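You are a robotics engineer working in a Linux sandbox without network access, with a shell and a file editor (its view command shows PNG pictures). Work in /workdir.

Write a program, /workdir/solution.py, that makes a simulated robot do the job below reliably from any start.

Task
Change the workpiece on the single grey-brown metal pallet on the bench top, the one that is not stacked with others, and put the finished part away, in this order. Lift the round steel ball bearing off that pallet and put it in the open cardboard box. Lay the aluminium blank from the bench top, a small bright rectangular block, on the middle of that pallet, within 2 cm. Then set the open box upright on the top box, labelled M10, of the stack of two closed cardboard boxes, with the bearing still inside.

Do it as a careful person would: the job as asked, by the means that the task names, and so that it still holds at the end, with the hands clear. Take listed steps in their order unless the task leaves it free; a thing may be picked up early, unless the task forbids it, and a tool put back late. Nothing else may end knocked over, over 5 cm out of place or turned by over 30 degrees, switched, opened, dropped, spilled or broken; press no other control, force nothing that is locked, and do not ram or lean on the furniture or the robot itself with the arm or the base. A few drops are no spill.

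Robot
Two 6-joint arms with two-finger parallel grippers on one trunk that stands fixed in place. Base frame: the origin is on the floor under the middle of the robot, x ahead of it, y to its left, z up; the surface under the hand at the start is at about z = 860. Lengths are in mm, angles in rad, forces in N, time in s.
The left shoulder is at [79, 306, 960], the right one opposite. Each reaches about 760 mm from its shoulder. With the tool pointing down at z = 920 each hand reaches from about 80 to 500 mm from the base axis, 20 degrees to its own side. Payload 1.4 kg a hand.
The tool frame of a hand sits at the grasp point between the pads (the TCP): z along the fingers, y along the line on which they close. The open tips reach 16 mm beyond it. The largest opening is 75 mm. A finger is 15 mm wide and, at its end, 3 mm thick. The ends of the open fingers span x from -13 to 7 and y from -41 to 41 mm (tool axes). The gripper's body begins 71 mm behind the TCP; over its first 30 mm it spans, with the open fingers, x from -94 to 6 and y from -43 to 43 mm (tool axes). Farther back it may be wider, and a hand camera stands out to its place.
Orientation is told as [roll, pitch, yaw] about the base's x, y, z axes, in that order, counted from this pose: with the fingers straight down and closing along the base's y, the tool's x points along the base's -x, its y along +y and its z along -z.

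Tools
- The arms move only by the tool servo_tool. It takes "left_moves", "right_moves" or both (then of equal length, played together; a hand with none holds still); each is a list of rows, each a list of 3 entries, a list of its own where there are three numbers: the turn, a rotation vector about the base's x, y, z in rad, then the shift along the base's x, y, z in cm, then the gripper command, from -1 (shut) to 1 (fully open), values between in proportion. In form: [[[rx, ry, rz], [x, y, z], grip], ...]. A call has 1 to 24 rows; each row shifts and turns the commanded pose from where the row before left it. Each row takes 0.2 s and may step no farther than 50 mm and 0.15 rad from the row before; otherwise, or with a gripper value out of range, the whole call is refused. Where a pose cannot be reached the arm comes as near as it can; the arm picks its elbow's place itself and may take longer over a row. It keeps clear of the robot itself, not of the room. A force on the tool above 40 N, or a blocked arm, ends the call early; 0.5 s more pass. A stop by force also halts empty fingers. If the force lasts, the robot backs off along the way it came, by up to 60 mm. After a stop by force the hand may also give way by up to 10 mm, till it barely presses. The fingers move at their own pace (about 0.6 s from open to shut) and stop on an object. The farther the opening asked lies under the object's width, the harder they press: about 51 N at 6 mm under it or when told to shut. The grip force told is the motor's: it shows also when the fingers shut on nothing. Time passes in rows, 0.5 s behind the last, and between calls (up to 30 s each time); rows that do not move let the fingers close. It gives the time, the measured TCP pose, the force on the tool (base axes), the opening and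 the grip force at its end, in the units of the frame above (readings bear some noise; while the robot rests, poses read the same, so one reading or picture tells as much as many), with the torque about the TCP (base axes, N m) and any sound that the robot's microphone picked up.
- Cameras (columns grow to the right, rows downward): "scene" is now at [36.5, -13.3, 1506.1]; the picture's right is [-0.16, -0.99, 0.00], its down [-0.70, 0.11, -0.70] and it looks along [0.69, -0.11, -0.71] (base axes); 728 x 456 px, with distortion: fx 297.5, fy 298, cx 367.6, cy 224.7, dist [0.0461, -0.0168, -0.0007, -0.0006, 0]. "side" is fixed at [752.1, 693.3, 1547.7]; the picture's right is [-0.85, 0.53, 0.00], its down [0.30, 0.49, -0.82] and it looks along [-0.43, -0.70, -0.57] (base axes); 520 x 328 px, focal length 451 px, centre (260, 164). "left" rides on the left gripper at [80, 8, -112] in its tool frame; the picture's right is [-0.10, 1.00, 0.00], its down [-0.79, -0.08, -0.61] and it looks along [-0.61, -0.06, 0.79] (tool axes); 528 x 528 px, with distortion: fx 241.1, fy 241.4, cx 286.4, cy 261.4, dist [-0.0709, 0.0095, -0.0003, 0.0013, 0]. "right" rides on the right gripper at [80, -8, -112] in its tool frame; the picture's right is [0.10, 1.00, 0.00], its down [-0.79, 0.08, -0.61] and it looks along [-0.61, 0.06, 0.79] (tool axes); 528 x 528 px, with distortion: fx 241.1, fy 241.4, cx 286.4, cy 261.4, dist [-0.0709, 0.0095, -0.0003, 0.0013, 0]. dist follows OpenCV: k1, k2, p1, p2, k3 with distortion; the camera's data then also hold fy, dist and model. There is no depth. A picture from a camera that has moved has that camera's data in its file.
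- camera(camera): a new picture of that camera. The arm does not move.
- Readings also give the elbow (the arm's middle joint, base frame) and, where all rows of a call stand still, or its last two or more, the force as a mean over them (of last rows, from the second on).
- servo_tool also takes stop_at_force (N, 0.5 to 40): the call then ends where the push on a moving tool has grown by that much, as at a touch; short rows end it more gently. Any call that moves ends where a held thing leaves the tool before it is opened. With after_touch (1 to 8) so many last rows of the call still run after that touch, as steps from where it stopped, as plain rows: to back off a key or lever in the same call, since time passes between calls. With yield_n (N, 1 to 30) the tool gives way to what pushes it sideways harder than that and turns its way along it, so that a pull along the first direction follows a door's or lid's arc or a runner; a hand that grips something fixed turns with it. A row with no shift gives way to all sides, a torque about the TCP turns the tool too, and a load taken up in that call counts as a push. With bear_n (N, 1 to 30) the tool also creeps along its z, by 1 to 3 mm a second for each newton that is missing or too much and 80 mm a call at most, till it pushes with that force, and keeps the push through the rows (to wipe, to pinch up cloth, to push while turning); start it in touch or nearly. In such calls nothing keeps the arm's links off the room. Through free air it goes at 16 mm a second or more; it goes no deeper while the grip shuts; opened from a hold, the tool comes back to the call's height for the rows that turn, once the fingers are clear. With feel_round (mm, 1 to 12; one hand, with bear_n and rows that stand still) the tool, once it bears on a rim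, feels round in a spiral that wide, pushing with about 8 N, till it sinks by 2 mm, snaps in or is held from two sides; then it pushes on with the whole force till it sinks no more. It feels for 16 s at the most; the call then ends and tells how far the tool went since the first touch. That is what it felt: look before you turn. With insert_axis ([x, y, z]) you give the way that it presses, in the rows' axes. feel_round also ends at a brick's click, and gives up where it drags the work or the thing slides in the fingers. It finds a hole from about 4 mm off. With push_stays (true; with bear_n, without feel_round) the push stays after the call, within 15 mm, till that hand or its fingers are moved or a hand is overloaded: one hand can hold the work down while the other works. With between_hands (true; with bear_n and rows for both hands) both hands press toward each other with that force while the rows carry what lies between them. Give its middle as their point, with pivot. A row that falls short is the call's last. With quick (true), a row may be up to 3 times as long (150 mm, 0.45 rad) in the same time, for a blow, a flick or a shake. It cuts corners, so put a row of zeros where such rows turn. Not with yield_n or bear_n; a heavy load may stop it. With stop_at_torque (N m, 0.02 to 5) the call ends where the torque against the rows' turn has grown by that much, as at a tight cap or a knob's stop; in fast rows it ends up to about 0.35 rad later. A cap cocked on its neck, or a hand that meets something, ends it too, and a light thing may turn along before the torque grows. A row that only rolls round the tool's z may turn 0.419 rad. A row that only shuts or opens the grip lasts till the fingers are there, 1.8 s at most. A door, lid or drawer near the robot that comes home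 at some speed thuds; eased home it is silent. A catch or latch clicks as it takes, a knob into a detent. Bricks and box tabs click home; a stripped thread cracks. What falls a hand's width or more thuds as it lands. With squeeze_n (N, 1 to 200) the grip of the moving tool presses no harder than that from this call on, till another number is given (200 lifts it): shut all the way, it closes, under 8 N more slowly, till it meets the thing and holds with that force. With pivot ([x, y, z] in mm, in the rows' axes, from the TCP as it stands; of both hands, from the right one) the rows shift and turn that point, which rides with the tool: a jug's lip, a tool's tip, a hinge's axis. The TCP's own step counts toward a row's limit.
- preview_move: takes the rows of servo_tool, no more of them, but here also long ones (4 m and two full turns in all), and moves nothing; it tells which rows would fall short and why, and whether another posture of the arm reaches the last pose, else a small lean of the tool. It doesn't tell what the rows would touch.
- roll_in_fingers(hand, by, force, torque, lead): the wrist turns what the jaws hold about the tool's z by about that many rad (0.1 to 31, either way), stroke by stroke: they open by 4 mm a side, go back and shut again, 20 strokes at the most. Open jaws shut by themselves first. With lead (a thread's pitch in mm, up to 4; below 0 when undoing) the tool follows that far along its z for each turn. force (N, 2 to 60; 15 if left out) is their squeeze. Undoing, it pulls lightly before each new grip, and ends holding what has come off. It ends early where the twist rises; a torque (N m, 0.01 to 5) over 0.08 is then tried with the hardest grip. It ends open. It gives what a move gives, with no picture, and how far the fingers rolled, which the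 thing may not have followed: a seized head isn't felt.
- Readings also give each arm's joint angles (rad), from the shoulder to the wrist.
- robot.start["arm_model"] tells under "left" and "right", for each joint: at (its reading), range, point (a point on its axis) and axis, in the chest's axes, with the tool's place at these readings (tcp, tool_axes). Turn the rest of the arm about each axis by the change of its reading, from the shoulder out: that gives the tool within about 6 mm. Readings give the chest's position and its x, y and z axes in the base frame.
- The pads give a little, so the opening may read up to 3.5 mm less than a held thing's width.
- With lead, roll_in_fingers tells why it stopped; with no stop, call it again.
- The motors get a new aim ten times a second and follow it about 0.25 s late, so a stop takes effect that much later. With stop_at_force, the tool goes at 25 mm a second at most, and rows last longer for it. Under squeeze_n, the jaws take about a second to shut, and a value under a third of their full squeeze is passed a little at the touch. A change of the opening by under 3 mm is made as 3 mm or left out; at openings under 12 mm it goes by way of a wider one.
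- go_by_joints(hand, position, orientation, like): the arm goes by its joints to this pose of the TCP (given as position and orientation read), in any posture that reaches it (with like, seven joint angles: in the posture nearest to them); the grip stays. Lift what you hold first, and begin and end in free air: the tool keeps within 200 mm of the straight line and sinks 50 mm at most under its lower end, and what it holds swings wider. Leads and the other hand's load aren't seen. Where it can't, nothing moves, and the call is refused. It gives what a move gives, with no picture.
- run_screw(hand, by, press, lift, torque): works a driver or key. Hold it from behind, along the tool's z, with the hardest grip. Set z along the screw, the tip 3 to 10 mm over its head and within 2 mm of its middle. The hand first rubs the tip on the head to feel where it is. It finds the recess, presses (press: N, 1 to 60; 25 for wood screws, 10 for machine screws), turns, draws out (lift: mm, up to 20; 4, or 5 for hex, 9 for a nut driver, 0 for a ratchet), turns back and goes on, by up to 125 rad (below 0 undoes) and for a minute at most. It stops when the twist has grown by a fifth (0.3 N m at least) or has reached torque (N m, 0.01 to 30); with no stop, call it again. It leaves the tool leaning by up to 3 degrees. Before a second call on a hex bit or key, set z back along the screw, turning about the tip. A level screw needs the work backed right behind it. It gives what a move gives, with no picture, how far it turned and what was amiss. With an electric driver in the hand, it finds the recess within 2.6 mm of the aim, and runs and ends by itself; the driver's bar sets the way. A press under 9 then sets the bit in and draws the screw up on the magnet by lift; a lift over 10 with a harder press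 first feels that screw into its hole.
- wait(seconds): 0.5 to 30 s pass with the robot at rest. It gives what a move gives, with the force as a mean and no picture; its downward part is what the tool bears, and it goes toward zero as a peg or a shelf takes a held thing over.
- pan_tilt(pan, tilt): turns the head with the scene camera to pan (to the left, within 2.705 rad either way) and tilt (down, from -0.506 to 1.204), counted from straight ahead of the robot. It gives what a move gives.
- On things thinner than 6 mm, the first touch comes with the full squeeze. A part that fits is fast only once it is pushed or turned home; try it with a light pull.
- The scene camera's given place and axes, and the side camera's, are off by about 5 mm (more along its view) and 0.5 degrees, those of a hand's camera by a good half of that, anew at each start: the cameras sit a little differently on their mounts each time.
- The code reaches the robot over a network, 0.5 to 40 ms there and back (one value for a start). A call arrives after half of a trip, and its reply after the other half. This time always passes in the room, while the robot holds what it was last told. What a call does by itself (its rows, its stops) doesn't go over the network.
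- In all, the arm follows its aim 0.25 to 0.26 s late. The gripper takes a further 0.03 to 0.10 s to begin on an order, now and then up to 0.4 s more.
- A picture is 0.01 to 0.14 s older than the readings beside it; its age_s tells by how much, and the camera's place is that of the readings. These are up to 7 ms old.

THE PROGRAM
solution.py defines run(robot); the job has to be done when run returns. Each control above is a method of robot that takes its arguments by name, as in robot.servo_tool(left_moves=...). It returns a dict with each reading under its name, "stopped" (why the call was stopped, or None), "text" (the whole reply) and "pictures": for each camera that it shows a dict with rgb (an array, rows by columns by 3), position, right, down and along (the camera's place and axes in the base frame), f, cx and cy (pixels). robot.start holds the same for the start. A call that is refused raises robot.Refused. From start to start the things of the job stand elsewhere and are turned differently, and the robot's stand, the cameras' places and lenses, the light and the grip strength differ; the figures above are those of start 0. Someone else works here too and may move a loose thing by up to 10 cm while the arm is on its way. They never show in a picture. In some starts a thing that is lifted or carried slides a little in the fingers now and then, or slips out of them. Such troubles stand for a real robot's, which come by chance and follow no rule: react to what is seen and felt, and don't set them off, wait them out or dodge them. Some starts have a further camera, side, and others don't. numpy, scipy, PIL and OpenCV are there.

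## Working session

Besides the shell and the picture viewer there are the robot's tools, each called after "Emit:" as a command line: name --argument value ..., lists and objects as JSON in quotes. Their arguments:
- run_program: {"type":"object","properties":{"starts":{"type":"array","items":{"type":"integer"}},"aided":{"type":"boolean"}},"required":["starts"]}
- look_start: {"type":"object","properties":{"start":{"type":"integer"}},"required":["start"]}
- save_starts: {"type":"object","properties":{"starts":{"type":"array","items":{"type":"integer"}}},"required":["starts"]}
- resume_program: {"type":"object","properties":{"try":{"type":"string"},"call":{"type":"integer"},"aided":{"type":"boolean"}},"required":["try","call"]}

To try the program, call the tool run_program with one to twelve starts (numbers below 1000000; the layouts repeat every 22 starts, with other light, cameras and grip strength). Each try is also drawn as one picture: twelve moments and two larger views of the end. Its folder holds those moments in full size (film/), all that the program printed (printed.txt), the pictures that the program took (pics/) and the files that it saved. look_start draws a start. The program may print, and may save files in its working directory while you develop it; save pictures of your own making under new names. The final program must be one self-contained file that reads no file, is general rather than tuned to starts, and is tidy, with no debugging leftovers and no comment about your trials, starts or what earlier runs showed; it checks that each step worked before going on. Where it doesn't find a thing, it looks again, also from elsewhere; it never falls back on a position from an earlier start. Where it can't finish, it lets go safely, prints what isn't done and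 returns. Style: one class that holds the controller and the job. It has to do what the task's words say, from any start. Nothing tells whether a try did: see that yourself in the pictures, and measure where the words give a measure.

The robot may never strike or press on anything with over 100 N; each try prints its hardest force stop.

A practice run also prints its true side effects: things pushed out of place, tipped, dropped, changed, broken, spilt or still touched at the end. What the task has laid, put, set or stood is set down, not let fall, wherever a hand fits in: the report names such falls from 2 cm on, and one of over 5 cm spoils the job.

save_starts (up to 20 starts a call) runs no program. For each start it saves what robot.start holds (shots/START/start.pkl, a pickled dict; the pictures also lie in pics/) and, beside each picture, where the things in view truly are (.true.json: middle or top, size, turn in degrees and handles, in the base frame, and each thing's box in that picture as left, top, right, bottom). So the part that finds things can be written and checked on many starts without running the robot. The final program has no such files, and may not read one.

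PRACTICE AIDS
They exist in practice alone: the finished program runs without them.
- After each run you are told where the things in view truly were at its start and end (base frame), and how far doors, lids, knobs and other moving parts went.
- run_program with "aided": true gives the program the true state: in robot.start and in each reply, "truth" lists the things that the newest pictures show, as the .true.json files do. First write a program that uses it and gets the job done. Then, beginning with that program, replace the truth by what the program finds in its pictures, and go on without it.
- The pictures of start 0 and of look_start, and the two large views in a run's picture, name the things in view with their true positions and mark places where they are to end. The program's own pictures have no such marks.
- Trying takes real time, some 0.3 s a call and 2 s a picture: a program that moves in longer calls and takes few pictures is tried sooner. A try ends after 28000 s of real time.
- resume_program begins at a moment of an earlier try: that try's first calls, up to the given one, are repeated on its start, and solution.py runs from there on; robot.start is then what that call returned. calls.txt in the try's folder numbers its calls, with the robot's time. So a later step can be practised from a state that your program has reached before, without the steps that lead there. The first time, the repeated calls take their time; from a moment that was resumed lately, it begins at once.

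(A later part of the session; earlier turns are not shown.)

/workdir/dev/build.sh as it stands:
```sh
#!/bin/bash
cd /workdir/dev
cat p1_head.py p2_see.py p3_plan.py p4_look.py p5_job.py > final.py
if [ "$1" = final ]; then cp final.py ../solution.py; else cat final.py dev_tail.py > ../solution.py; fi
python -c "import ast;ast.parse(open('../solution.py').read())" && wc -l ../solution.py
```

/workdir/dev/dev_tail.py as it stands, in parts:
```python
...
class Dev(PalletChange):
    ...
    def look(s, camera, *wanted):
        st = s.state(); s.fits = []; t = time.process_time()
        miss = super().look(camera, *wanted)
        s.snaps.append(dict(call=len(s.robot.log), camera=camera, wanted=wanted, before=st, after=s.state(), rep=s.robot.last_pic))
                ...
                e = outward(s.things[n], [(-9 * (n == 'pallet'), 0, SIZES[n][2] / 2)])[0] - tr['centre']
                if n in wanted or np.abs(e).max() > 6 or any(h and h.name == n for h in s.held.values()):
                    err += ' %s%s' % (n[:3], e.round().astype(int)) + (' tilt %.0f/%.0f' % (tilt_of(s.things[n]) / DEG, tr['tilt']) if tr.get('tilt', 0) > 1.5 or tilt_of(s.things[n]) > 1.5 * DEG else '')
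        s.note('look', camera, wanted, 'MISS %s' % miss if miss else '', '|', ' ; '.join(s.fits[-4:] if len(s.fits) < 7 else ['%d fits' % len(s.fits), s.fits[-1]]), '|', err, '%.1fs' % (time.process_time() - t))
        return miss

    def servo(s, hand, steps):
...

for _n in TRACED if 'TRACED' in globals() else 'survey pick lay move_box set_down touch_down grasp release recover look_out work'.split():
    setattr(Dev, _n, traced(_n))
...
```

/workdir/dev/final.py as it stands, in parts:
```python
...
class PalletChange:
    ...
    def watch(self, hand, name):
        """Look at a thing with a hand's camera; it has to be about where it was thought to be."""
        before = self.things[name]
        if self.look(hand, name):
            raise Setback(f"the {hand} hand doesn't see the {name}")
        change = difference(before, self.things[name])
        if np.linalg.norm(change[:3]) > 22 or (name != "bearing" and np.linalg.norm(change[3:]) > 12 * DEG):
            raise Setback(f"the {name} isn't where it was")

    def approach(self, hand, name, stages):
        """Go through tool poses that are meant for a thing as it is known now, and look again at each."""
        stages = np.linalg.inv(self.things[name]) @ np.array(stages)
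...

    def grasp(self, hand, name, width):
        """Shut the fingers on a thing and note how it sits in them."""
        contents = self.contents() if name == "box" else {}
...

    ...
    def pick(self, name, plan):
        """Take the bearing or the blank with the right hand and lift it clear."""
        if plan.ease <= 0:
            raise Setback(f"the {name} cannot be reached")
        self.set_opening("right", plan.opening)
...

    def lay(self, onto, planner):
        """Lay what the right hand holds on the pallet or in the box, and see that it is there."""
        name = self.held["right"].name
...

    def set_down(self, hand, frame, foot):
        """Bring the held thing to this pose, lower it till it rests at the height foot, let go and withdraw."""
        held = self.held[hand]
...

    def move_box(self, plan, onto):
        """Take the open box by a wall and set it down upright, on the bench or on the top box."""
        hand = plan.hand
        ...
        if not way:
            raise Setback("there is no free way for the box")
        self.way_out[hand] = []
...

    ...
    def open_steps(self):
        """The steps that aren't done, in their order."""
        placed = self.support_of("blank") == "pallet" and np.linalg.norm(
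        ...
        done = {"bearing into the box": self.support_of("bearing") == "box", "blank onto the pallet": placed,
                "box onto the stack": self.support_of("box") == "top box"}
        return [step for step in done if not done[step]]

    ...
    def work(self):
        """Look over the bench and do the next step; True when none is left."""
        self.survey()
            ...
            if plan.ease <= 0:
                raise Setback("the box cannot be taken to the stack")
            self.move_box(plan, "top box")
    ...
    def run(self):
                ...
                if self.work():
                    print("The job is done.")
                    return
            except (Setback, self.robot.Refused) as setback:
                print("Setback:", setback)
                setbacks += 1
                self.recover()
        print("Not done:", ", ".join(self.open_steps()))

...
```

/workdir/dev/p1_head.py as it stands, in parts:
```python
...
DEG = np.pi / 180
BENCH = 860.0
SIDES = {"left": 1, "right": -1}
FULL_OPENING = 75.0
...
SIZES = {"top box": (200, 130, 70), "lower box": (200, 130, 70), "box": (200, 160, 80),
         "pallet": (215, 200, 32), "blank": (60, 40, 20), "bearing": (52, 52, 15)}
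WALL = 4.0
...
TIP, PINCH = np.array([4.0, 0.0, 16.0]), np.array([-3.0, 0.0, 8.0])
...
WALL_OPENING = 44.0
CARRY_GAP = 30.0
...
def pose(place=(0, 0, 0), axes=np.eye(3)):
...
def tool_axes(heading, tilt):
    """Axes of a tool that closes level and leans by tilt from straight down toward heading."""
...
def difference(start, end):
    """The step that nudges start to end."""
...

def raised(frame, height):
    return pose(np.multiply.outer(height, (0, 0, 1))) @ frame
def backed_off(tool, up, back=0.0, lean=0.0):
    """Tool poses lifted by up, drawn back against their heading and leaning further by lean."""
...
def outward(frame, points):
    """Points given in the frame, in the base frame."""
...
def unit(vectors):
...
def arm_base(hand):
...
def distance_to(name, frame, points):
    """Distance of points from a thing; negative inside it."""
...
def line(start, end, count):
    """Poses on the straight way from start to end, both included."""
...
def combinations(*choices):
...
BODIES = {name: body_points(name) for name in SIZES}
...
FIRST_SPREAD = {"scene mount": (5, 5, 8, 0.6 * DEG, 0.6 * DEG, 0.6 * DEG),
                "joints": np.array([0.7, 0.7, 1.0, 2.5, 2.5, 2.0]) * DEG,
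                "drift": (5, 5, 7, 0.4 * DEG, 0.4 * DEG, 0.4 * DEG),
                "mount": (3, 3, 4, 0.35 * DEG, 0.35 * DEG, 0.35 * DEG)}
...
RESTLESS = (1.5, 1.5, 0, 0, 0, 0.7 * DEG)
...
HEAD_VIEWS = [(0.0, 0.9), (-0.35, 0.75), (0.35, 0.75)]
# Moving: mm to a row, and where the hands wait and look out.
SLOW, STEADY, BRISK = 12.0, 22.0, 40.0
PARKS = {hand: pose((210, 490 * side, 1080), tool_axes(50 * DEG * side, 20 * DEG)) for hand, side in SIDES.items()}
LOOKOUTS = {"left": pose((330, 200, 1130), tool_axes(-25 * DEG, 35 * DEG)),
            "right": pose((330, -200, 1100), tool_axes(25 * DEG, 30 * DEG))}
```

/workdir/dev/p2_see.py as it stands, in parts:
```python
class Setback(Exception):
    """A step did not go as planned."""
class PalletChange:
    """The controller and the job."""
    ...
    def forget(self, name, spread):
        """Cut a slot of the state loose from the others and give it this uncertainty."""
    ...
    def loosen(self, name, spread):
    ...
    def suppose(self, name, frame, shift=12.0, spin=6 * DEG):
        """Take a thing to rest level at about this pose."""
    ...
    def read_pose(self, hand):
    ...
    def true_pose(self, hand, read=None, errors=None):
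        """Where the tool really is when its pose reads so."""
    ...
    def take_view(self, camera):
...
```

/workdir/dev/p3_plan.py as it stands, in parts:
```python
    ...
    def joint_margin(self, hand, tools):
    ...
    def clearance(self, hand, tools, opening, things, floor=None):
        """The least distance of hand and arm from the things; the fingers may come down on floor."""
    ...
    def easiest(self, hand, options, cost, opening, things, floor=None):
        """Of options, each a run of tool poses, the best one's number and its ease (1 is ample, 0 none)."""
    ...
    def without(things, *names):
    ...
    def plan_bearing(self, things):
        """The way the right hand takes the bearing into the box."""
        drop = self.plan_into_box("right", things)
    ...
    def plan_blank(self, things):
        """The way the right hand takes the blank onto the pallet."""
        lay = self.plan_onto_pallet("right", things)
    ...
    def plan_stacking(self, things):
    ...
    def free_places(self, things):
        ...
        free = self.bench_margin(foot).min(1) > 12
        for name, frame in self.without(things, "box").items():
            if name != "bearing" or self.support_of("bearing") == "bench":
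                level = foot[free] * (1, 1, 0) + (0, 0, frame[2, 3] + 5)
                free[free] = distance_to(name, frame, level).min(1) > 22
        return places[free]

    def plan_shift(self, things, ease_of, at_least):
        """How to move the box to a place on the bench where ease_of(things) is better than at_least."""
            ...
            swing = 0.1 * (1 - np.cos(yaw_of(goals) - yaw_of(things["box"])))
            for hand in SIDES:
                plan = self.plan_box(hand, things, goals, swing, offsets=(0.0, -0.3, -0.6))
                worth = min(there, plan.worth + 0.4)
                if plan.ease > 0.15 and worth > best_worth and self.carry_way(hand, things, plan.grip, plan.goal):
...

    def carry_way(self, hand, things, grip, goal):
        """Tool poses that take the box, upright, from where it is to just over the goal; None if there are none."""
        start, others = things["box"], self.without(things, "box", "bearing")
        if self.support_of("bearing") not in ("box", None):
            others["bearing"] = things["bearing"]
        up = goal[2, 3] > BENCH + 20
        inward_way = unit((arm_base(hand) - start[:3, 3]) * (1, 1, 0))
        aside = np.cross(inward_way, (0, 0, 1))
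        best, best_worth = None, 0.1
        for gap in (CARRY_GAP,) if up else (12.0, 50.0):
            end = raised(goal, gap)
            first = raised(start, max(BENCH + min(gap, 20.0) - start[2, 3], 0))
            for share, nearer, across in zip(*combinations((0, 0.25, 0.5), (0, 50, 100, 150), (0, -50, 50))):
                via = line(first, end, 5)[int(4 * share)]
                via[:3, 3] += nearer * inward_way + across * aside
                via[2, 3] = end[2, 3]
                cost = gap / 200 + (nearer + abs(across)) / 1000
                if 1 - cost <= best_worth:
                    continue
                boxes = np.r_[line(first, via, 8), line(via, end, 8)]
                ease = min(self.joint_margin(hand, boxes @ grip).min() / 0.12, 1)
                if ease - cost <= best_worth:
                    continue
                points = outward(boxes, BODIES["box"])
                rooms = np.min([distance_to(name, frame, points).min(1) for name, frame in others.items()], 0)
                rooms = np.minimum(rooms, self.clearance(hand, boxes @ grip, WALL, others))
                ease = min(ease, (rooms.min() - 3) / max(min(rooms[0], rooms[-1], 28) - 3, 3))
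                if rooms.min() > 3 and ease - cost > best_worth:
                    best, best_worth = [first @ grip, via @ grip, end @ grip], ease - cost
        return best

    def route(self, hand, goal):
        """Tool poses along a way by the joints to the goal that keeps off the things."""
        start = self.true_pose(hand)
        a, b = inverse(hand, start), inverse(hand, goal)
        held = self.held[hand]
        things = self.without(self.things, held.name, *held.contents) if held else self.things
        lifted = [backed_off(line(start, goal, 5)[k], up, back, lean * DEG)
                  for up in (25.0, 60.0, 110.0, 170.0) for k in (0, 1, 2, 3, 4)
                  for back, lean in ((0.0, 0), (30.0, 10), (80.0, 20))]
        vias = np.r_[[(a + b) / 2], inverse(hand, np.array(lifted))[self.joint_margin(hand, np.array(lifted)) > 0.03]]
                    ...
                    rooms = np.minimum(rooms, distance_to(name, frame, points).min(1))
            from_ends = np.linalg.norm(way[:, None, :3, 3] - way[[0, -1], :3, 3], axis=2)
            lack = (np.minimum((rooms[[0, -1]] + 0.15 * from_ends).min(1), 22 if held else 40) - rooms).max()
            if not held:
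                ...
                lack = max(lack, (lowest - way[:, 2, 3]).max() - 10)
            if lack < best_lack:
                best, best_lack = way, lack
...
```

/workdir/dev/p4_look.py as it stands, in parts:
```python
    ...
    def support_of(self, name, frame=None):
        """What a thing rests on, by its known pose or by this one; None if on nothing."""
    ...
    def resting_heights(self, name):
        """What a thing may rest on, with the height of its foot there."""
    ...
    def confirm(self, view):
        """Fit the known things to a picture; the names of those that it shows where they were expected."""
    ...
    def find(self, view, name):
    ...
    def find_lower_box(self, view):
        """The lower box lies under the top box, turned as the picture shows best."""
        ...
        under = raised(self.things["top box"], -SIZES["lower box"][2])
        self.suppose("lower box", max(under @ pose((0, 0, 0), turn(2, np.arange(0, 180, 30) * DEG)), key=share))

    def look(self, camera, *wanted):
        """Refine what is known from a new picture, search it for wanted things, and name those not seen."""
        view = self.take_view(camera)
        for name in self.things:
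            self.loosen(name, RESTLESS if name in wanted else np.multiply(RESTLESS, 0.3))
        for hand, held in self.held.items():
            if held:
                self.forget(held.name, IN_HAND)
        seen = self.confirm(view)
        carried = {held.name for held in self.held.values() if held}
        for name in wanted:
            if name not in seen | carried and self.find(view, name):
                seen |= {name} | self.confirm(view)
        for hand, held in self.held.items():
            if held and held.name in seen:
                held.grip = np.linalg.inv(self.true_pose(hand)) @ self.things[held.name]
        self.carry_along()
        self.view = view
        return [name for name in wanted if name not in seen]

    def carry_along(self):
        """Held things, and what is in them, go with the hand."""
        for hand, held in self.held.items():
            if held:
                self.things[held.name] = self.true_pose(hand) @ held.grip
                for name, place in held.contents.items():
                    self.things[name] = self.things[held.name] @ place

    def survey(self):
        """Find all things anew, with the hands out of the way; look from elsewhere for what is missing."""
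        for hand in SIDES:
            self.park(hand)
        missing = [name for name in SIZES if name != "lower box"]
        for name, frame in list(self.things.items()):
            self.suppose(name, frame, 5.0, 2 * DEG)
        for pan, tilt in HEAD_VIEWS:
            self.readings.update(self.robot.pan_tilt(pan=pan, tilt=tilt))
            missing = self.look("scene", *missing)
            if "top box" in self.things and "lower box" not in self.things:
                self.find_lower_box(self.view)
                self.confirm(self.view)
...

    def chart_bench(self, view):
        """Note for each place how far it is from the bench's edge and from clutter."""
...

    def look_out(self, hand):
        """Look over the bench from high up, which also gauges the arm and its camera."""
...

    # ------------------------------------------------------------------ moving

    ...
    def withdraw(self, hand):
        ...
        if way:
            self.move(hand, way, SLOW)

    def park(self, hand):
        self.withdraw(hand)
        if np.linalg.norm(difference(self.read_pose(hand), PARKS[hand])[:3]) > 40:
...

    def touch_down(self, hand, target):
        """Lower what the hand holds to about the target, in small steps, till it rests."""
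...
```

View /workdir/v/a.png

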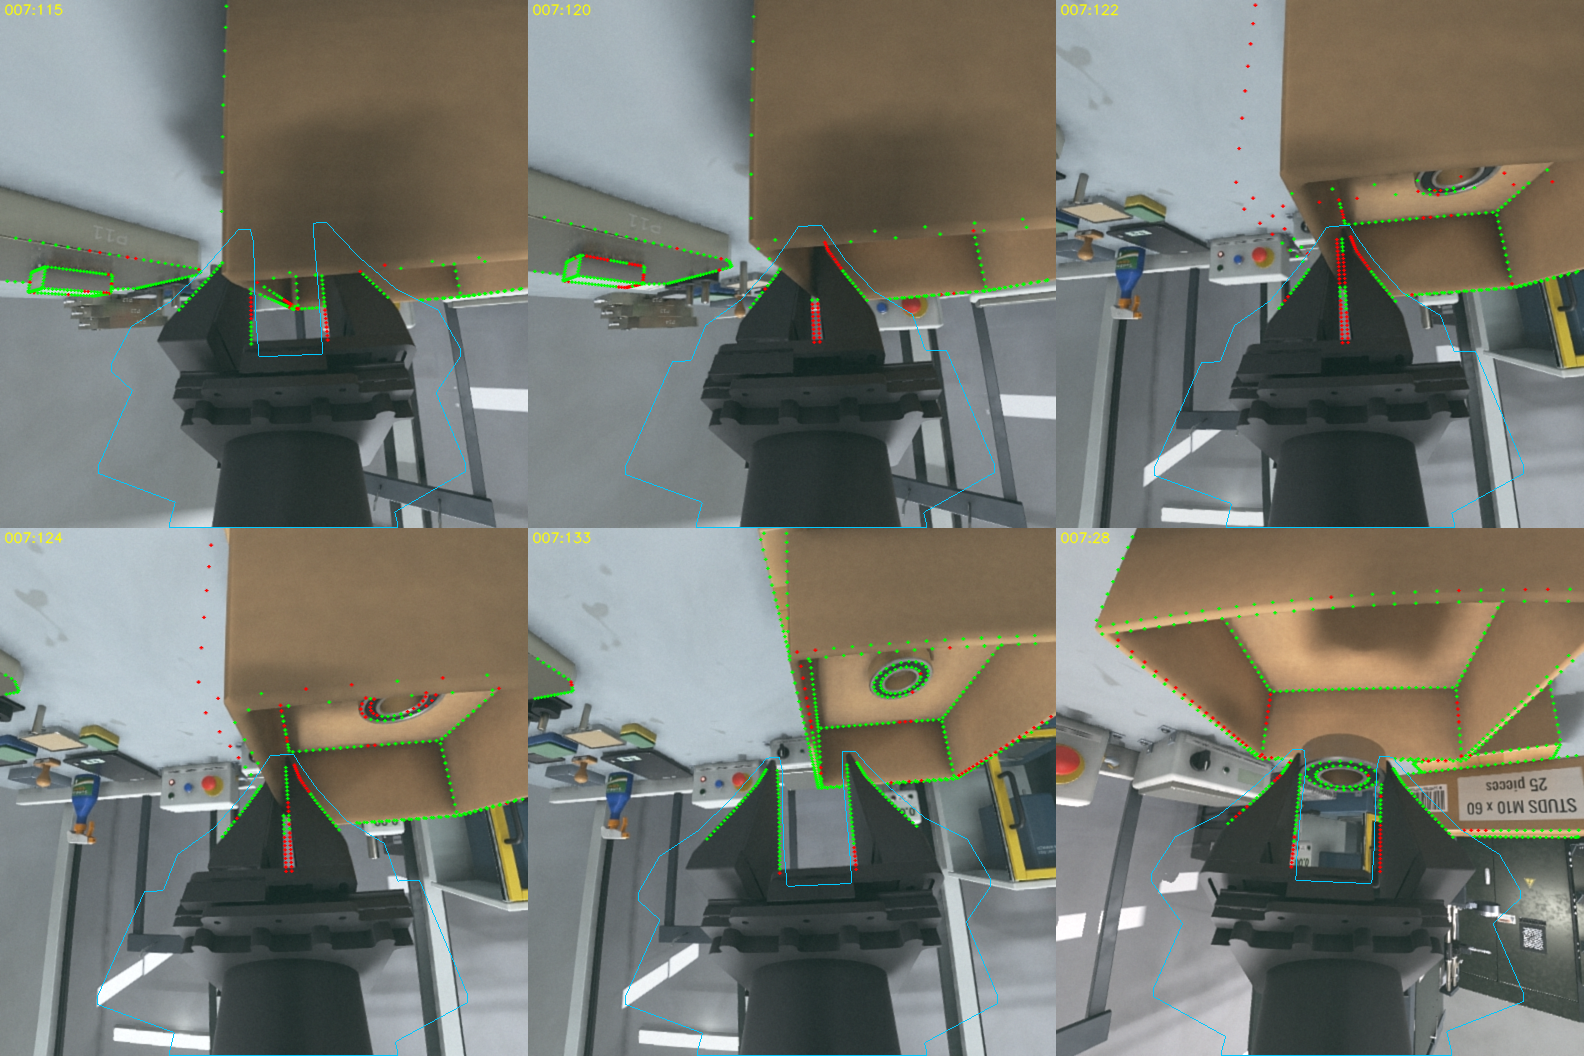

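View /workdir/v/c.png

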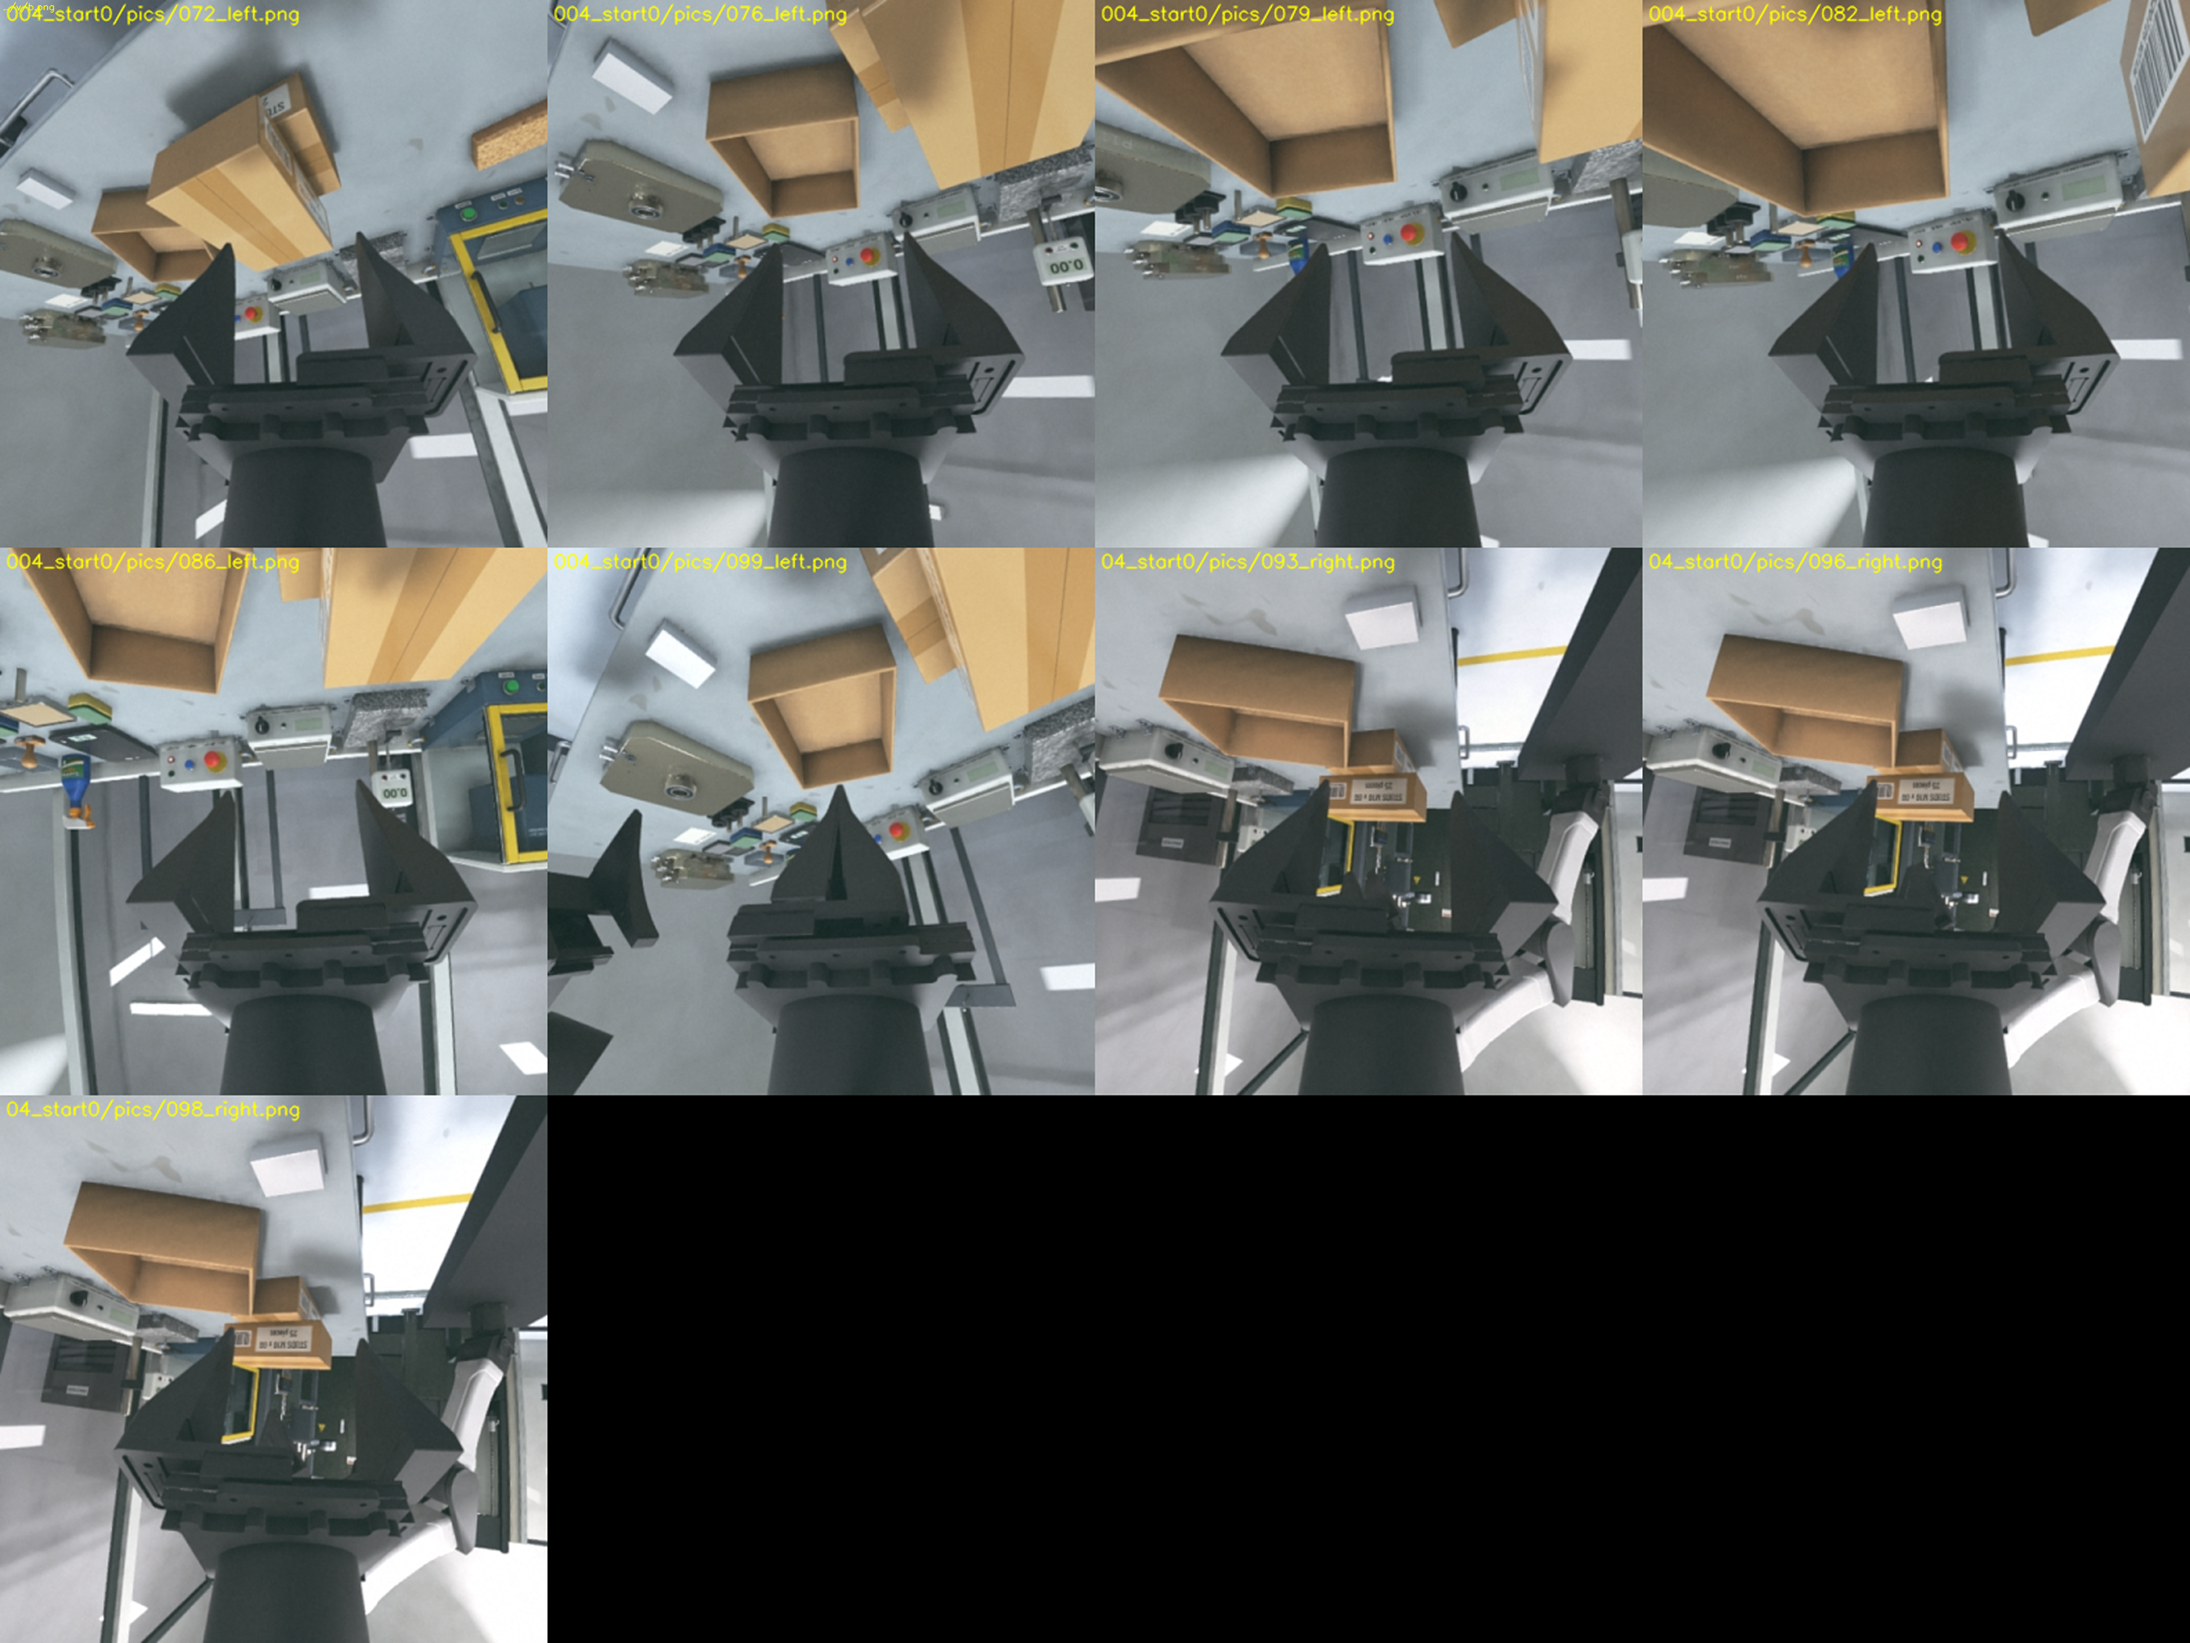

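```bash
cd /workdir/dev; python - <<'EOF'
p=open('p4_look.py').read()
old=p[p.index("    def look(self, camera, *wanted):"):p.index("    def chart_bench")]
new='''    def look(self, camera, *wanted):
        """Refine what is known from a new picture and search it for wanted things; the names of all seen."""
        view = self.view = self.take_view(camera)
        carried = {held.name: hand for hand, held in self.held.items() if held}
        for name in self.without(self.things, *carried):
            self.loosen(name, np.multiply(RESTLESS, 1 if name in wanted else 0.3))
        seen = self.confirm(view)
        for name in wanted:
            if name not in seen and name not in carried and self.find(view, name):
                seen |= {name} | self.confirm(view)
        for name, hand in carried.items():
            if name in seen:
                self.held[hand].grip = np.linalg.inv(self.true_pose(hand)) @ self.things[name]
            else:
                self.carry_along(hand)
        return seen

    def survey(self):
        """Find all things anew, with the hands out of the way; look from elsewhere for what is missing."""
        for hand in SIDES:
            self.park(hand)
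        for name, frame in list(self.things.items()):
            self.suppose(name, frame, 5.0, 2 * DEG)
        missing = [name for name in SIZES if name != "lower box"]
        for number, (pan, tilt) in enumerate(HEAD_VIEWS):
            self.readings.update(self.robot.pan_tilt(pan=pan, tilt=tilt))
            missing = self.still_missing("scene", missing)
            if "top box" in self.things and "lower box" not in self.things:
                self.find_lower_box(self.view)
            if not number:
                self.chart_bench(self.view)
            if not missing:
                return
        for hand in ("right", "left"):
            self.travel(hand, LOOKOUTS[hand])
            missing = self.still_missing(hand, missing)
            if missing and "box" in self.things and "box" not in missing:
                self.travel(hand, self.plan_peer(hand, raised(self.things["box"], SIZES["box"][2])))
                missing = self.still_missing(hand, missing)
            self.park(hand)
            if not missing:
                return
        self.things = self.without(self.things, *missing)
        raise Setback("cannot find the " + " or the ".join(missing))

    def still_missing(self, camera, names):
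        """Look for these things; those that are neither seen nor known to be hidden by the open box."""
        seen = self.look(camera, *names)
        return [name for name in names
                if name not in seen and self.support_of(name) != "box" and name != self.support_of("box")]

'''
p=p.replace(old,new)
old=p[p.index("    def look_out"):p.index("    # ------------------------------------------------------------------ moving")]
new='''    def gauge(self, hand):
        """Learn the errors of an arm and its camera from a look over the bench from high up."""
        for part in ("joints", "drift", "mount"):
            self.forget(f"{hand} {part}", FIRST_SPREAD[part])
        self.travel(hand, LOOKOUTS[hand])
        if not any(len(self.look(hand)) > 2 for _ in range(3)):
            raise Setback(f"the {hand} hand's camera doesn't make out the things")
        self.gauged.add(hand)

'''
p=p.replace(old,new)
p=p.replace('''            self.carry_along()
            if self.readings["stopped"]:''','''            if self.held[hand]:
                self.carry_along(hand)
            if self.readings["stopped"]:''')
p=p.replace('''        if way:
            self.move(hand, way, SLOW)
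''','''        if way:
            self.move(hand, way, SLOW)
            self.settle(hand, way[-1], 7.0)
''')
old=p[p.index("    def touch_down"):]
new='''    def lower_till_rest(self, hand, expected, deepest):
        """Sink in small steps till the tool no longer follows; above the expected height, make sure of it."""
        heights = [self.true_pose(hand)[2, 3]]
        while heights[-1] > deepest:
            self.servo(hand, [np.array([0, 0, -3.0, 0, 0, 0])])
            heights.append(self.true_pose(hand)[2, 3])
            steps = 2 if heights[-1] < expected + 5 else 4
            if len(heights) > steps and heights[-1 - steps] - heights[-1] < 1.1 * steps:
                return True
        return False
'''
p=p.replace(old,new)
p=p.replace('''key=share))
''','''key=share))
        self.confirm(view)
''')
open('p4_look.py','w').write(p)

p=open('p3_plan.py').read()
old=p[p.index("    def carry_way"):p.index("    def route")]
new='''    def carry_way(self, hand, things, grip, goal):
        """Tool poses that take the box, upright, from where it is to just over the goal; None if there are none."""
        start, others = things["box"], self.without(things, "box", *self.contents())
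        home = unit((arm_base(hand) - start[:3, 3]) * (1, 1, 0))
        aside = np.cross(home, (0, 0, 1))
        best, best_worth = None, 0.0
        for gap in (CARRY_GAP,) if goal[2, 3] > BENCH + 20 else (20.0, 60.0):
            end = raised(goal, gap)
            first = raised(start, max(BENCH + 20 - start[2, 3], 0))
            for share, nearer, across in zip(*combinations((0, 1, 2, 4), (0, 30, 60, 100, 150), (0, -30, 30, -60, 60))):
                via = line(first, end, 5)[share]
                via[:3, 3] += nearer * home + across * aside
                via[2, 3] = max(end[2, 3], first[2, 3])
                cost = gap / 200 + (nearer + abs(across)) / 1000
                if 1 - cost <= best_worth:
                    continue
                boxes = np.r_[line(first, via, 8), line(via, end, 8)]
                ease = min(self.joint_margin(hand, boxes @ grip).min() / 0.12, 1)
                if ease - cost <= best_worth:
                    continue
                points = outward(boxes, BODIES["box"])
                rooms = np.min([distance_to(name, frame, points).min(1) for name, frame in others.items()], 0)
                rooms = np.minimum(rooms, self.clearance(hand, boxes @ grip, WALL, others))
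                ease = min(ease, 1 - self.lack_of_room(boxes, rooms, 28.0) / 30)
                if rooms.min() > min(rooms[0] - 1, 4) and ease - cost > best_worth:
                    best, best_worth = [first @ grip, via @ grip, end @ grip], ease - cost
        return best

    @staticmethod
    def lack_of_room(way, rooms, ample):
        """By how much a way stays nearer to things than ample, though it has left its ends."""
        from_ends = np.linalg.norm(way[:, None, :3, 3] - way[[0, -1], :3, 3], axis=2)
        return (np.minimum((rooms[[0, -1]] + 0.15 * from_ends).min(1), ample) - rooms).max()

    def plan_peer(self, hand, spot):
        """A tool pose from which the hand's camera looks down on a spot."""
        toward = (spot[:3, 3] - arm_base(hand)) * (1, 1, 0)
        back, tilt = combinations(np.arange(0, 301, 20.0), np.arange(25, 66, 5) * DEG)
        tools = backed_off(pose(spot[:3, 3], tool_axes(np.arctan2(toward[1], toward[0]), tilt)), 70.0, back)
        number, _ = self.easiest(hand, tools[:, None], back / 100, FULL_OPENING, self.things)
        return LOOKOUTS[hand] if number is None else tools[number]

'''
p=p.replace(old,new)
old=p[p.index("            from_ends = np.linalg.norm(way[:, None, :3, 3] - way[[0, -1], :3, 3], axis=2)\n            lack"):p.index("            if lack < best_lack")]
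new='''            lack = self.lack_of_room(way, rooms, 22.0 if held else 40.0)
            if not held:
                lack = max(lack, self.lack_of_room(way, (way[:, 2, 3] - BENCH) / 2, 65.0) * 2 - 10)
'''
p=p.replace(old,new)
p=p.replace("things = self.without(self.things, held.name, *held.contents) if held else self.things","things = self.without(self.things, held.name) if held else self.things")
p=p.replace('''        for name, frame in self.without(things, "box").items():
            if name != "bearing" or self.support_of("bearing") == "bench":
                level = foot[free] * (1, 1, 0) + (0, 0, frame[2, 3] + 5)
                free[free] = distance_to(name, frame, level).min(1) > 22
''','''        for name, frame in self.without(things, "box", *self.contents()).items():
            level = foot[free] * (1, 1, 0) + (0, 0, frame[2, 3] + 5)
            free[free] = distance_to(name, frame, level).min(1) > 22
''')
open('p3_plan.py','w').write(p)
EOF
cat > p5_job.py <<'EOF'

    # ------------------------------------------------------------------ handling things

    def watch(self, hand, name):
        """Look at a thing with a hand's camera; it has to be about where it was thought to be."""
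        before = self.things[name]
        if name not in self.look(hand, name):
            self.gauged.discard(hand)
            raise Setback(f"the {hand} hand doesn't see the {name}")
        if np.linalg.norm((self.things[name] - before)[:3, 3]) > 22 or (
                name != "bearing" and not near(before, self.things[name], 22.0, 12 * DEG)):
            raise Setback(f"the {name} isn't where it was")

    def approach(self, hand, name, stages):
        """Go through tool poses that are meant for a thing as it is known now, and look again at each."""
        stages = np.linalg.inv(self.things[name]) @ np.array(stages)
        self.travel(hand, self.things[name] @ stages[0])
        self.watch(hand, name)
        for number, stage in enumerate(stages):
            self.way_out[hand] = list(self.things[name] @ stages[:number][::-1])
            for _ in range(3):
                if near(self.true_pose(hand), self.things[name] @ stage, 3.5, 2 * DEG):
                    break
                self.reach(hand, self.things[name] @ stage)
                self.watch(hand, name)

    def grasp(self, hand, name, width):
        """Shut the fingers on a thing and note how it sits in them."""
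        self.set_opening(hand, 0.0)
        if not max(width - 5, 0.8) < self.width(hand) < width + 4:
            self.set_opening(hand, width + 25)
            raise Setback(f"the fingers didn't shut on the {name}")
        contents = self.contents() if name == "box" else {}
        self.things = self.without(self.things, *contents)
        self.held[hand] = SimpleNamespace(
            name=name, width=self.width(hand), contents=contents, home=self.things[name],
            grip=np.linalg.inv(self.true_pose(hand)) @ self.things[name])

    def holds(self, hand):
        return self.width(hand) > 0.35 * self.held[hand].width

    def check_hold(self, hand, *wanted):
        """See that the hand still holds its thing, and how; the head helps with the box."""
        name = self.held[hand].name
        seen = self.look(hand)
        if name == "box":
            seen |= self.look("scene", *wanted)
        if not self.holds(hand) or (name == "box" and name not in seen):
            raise Setback(f"the {name} isn't in the hand as it was")

    def release(self, hand):
        """Open the fingers; what they held is taken to rest on what is under it."""
        held, self.held[hand] = self.held[hand], None
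        self.set_opening(hand, {"box": WALL_OPENING, "bearing": held.width + 13}.get(held.name, FULL_OPENING))
        frame = self.things[held.name]
        rests = [raised(frame, foot - frame[2, 3]) for foot in self.resting_heights(held.name).values()]
        self.suppose(held.name, next(rest for rest in rests if self.support_of(held.name, rest)), 5.0, 3 * DEG)
        for name, place in held.contents.items():
            self.suppose(name, self.things[held.name] @ place, 5.0, 3 * DEG)

    def set_down(self, hand, frame, foot):
        """Bring the held thing to this pose, lower it till it rests at the height foot, let go and withdraw."""
        held = self.held[hand]
        target = frame @ np.linalg.inv(held.grip)
        lowest = np.r_[outward(frame, BODIES[held.name]), outward(target, [TIP])][:, 2].min()
        target = raised(target, foot - lowest)
        self.reach(hand, raised(target, 18.0))
        self.move(hand, [raised(target, 6.0)], SLOW)
        if not self.lower_till_rest(hand, target[2, 3], target[2, 3] - 14):
            raise Setback(f"the {held.name} finds no rest where it should")
        self.release(hand)
        if held.name == "box":
            self.way_out[hand] = [backed_off(target, 25.0, 12.0), backed_off(target, 55.0, 45.0)]
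        self.withdraw(hand)

    def pick(self, name, plan):
        """Take the bearing or the blank with the right hand and lift it clear."""
        if plan.ease <= 0:
            raise Setback(f"the {name} cannot be reached")
        self.set_opening("right", plan.opening)
        self.approach("right", name, line(plan.above, plan.at, 3))
        self.grasp("right", name, plan.width)
        self.withdraw("right")
        self.check_hold("right")

    def lay(self, onto, planner):
        """Lay what the right hand holds on the pallet or in the box, and see that it is there."""
        held = self.held["right"]
        for _ in range(3):
            grip = held.grip
            plan = planner("right", self.things, grip)
            if plan.ease <= 0:
                raise Setback(f"the {onto} cannot be reached with the {held.name}")
            spot = np.linalg.inv(self.things[onto]) @ plan.at @ grip
            self.approach("right", onto, [plan.above])
            if near(grip, held.grip, 4.0, 6 * DEG):
                break
        self.way_out["right"] = [self.true_pose("right")]
        self.set_down("right", self.things[onto] @ spot, self.resting_heights(held.name)[onto])
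        self.check_rest("right", held.name, onto)

    def check_rest(self, hand, name, support):
        """See that a thing rests on its support; where it isn't seen, it has to be found anew."""
        if name not in self.look(hand, name):
            self.things = self.without(self.things, name)
        if self.support_of(name) != support:
            raise Setback(f"the {name} isn't seen to rest on the {support}")

    def carry_box(self, hand, onto, goal):
        """Carry the held box to the goal, which is given in the frame of what it is to stand on, and set it down."""
        for leg in range(5):
            self.check_hold(hand, *{onto} & set(self.things))
            frame = self.things.get(onto, np.eye(4)) @ goal
            if leg and near(self.things["box"], raised(frame, 25.0), 15.0, 5 * DEG):
                return self.set_down(hand, frame, frame[2, 3])
            way = self.carry_way(hand, self.things, np.linalg.inv(self.held[hand].grip), frame)
            if not way:
                break
            if way[1][2, 3] > way[0][2, 3] + 60:
                way.pop()
            self.move(hand, way, STEADY)
            self.settle(hand, way[-1], 5.0)
        raise Setback("there is no free way for the box")

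    def move_box(self, plan, onto):
        """Take the open box by a wall and set it down upright, on the bench or on the top box."""
        hand, contents = plan.hand, self.contents()
        goal = np.linalg.inv(self.things.get(onto, np.eye(4))) @ plan.goal
        at = self.things["box"] @ plan.grip
        self.set_opening(hand, WALL_OPENING)
        self.approach(hand, "box", [backed_off(at, 62.0, 35.0), at])
        self.grasp(hand, "box", WALL)
        self.way_out[hand] = []
        lifted = raised(self.true_pose(hand), 20.0)
        self.move(hand, [lifted], SLOW)
        self.settle(hand, lifted, 6.0)
        self.carry_box(hand, onto, goal)
        self.check_rest(hand, "box", onto)
        for name in contents:
            self.check_rest(hand, name, "box")

    def put_back(self, hand):
        """Set the held thing down where it was taken from."""
        held = self.held[hand]
        self.withdraw(hand)
        if held.name == "box":
            return self.carry_box(hand, "bench", held.home)
        self.way_out[hand] = [backed_off(held.home @ np.linalg.inv(held.grip), 70.0, 15.0)]
        self.travel(hand, self.way_out[hand][0])
        self.set_down(hand, held.home, held.home[2, 3])

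    def free_hand(self, hand):
        """Put back what the hand still holds, or else let it down where it is, and get clear."""
        if self.held[hand] and self.holds(hand):
            try:
                self.put_back(hand)
            except Setback as setback:
                print("Setback:", setback)
        held = self.held[hand]
        if held:
            if self.holds(hand):
                self.lower_till_rest(hand, BENCH, BENCH)
            held.contents = {}
            self.release(hand)
            self.way_out[hand] = [backed_off(self.true_pose(hand), 50.0, 25.0)]
        self.withdraw(hand)

    # ------------------------------------------------------------------ the job

    def open_steps(self):
        """The steps that aren't done, in their order."""
        placed = self.support_of("blank") == "pallet" and np.linalg.norm(
            (self.things["blank"] - self.things["pallet"])[:2, 3]) < 12
        done = {"bearing into the box": self.support_of("bearing") == "box", "blank onto the pallet": placed,
                "box onto the stack": self.support_of("box") == "top box"}
        return [step for step in done if not done[step]]

    def plan_room(self, steps):
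        """Where the open box stands badly for these steps, how to move it to a better place on the bench."""
        planners = {"bearing into the box": self.plan_bearing, "blank onto the pallet": self.plan_blank,
                    "box onto the stack": self.plan_stacking}

        def ease_of(things):
            ease = 1.0
            for step in steps:
                ease = min(ease, planners[step](things).ease) if ease > 0 else ease
            return ease
        ease = ease_of(self.things)
        if ease < (0.3 if self.shifted else 0.7):
            return self.plan_shift(self.things, ease_of, max(ease + 0.15, 0.1))
        return None

    def work(self):
        """Look over the bench and do the next step; True when none is left."""
        self.survey()
        steps = self.open_steps()
        if not steps:
            return True
        for hand in [hand for hand in SIDES if hand not in self.gauged]:
            self.gauge(hand)
            self.park(hand)
        shift = self.plan_room(steps)
        if shift:
            self.move_box(shift, "bench")
            self.shifted = True
        elif steps[0] == "bearing into the box":
            self.pick("bearing", self.plan_bearing(self.things))
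            self.lay("box", self.plan_into_box)
        elif steps[0] == "blank onto the pallet":
            self.pick("blank", self.plan_blank(self.things))
            self.lay("pallet", self.plan_onto_pallet)
        else:
            plan = self.plan_stacking(self.things)
            if plan.ease <= 0:
                raise Setback("the box cannot be taken to the stack")
            self.move_box(plan, "top box")
        return False

    def run(self):
        for hand in SIDES:
            tool = self.read_pose(hand)
            self.move(hand, [raised(tool, max(BENCH + 140 - tool[2, 3], 0)), PARKS[hand]], BRISK)
        for left in reversed(range(ROUNDS)):
            try:
                for hand in SIDES:
                    self.free_hand(hand)
                    self.park(hand)
                if not left or self.work():
                    break
            except (Setback, self.robot.Refused) as setback:
                print("Setback:", setback)
        steps = self.open_steps()
        print("Not done: " + ", ".join(steps) if steps else "The job is done.")


def run(robot):
    PalletChange(robot).run()
EOF
python - <<'EOF'
p=open('/workdir/dev/p1_head.py').read()
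p=p.replace('''def raised(frame, height):''','''def near(first, second, shift, spin):
    step = difference(first, second)
    return np.linalg.norm(step[:3]) < shift and np.linalg.norm(step[3:]) < spin


def raised(frame, height):''')
p=p.replace("SLOW, STEADY, BRISK =","ROUNDS = 14\nSLOW, STEADY, BRISK =")
open('/workdir/dev/p1_head.py','w').write(p)
p=open('/workdir/dev/p4_look.py').read()
p=p.replace('''        for hand in SIDES:
            self.park(hand)
        for name, frame in list''','''        for name, frame in list''').replace("Find all things anew, with the hands out of the way;","Find all things anew with the head;")
open('/workdir/dev/p4_look.py','w').write(p)
p=open('/workdir/dev/dev_tail.py').read()
p=p.replace("miss = super().look(camera, *wanted)","seen = super().look(camera, *wanted); miss = [n for n in wanted if n not in seen]").replace("        return miss\n","        return seen\n")
p=p.replace("TRACED if 'TRACED' in globals() else 'survey pick lay move_box set_down touch_down grasp release recover look_out work'","'pick lay move_box set_down grasp release put_back gauge work'")
p=p.replace("if n in wanted or np.abs(e).max() > 6 or","if (n in wanted and len(wanted) < 3) or np.abs(e).max() > 16 or")
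open('/workdir/dev/dev_tail.py','w').write(p)
EOF
./build.sh; python t_hold.py
```

```text
1516 ../solution.py
120 {'fingers': 0.64, 'box': 0.95, 'pallet': 0.96, 'blank': 0.8} [-1.12 -0.97  0.31] [-0.77  0.12 -0.99] 0.7276506423950195
122 {'fingers': 0.66, 'box': 0.73} [ 1.32 -0.07 -7.2 ] [ 0.11 -2.06 -0.45] 0.38963770866394043
124 {'fingers': 0.68, 'box': 0.84, 'pallet': 0.97} [ 1.68 -0.99 -6.87] [-0.49 -2.13 -0.39] 0.4658927917480469
25 {'fingers': 0.83, 'box': 0.9, 'pallet': 0.96, 'bearing': 0.94} [ 1.44  1.41 -1.19] [ 0.9  -1.14  0.01] 0.48712587356567383
28 {'fingers': 0.71, 'top box': 0.86, 'box': 0.86, 'bearing': 0.95, 'lower box': 0.95} [ 2.43 -0.5  -1.74] [-1.25 -0.11 -0.37] 0.7398984432220459
79 {'fingers': 0.84, 'top box': 0.89, 'box': 0.76, 'pallet': 0.89, 'blank': 0.94, 'lower box': 0.96} [ 1.18  0.07 -1.16] [ 0.35 -1.1  -0.08] 0.9165582656860352
[701.37  10.17 859.83]
```

```bash
cd /workdir; python mont.py v/c.png 2 1 v/a.png v/b.png
```

```text
(no output)
```

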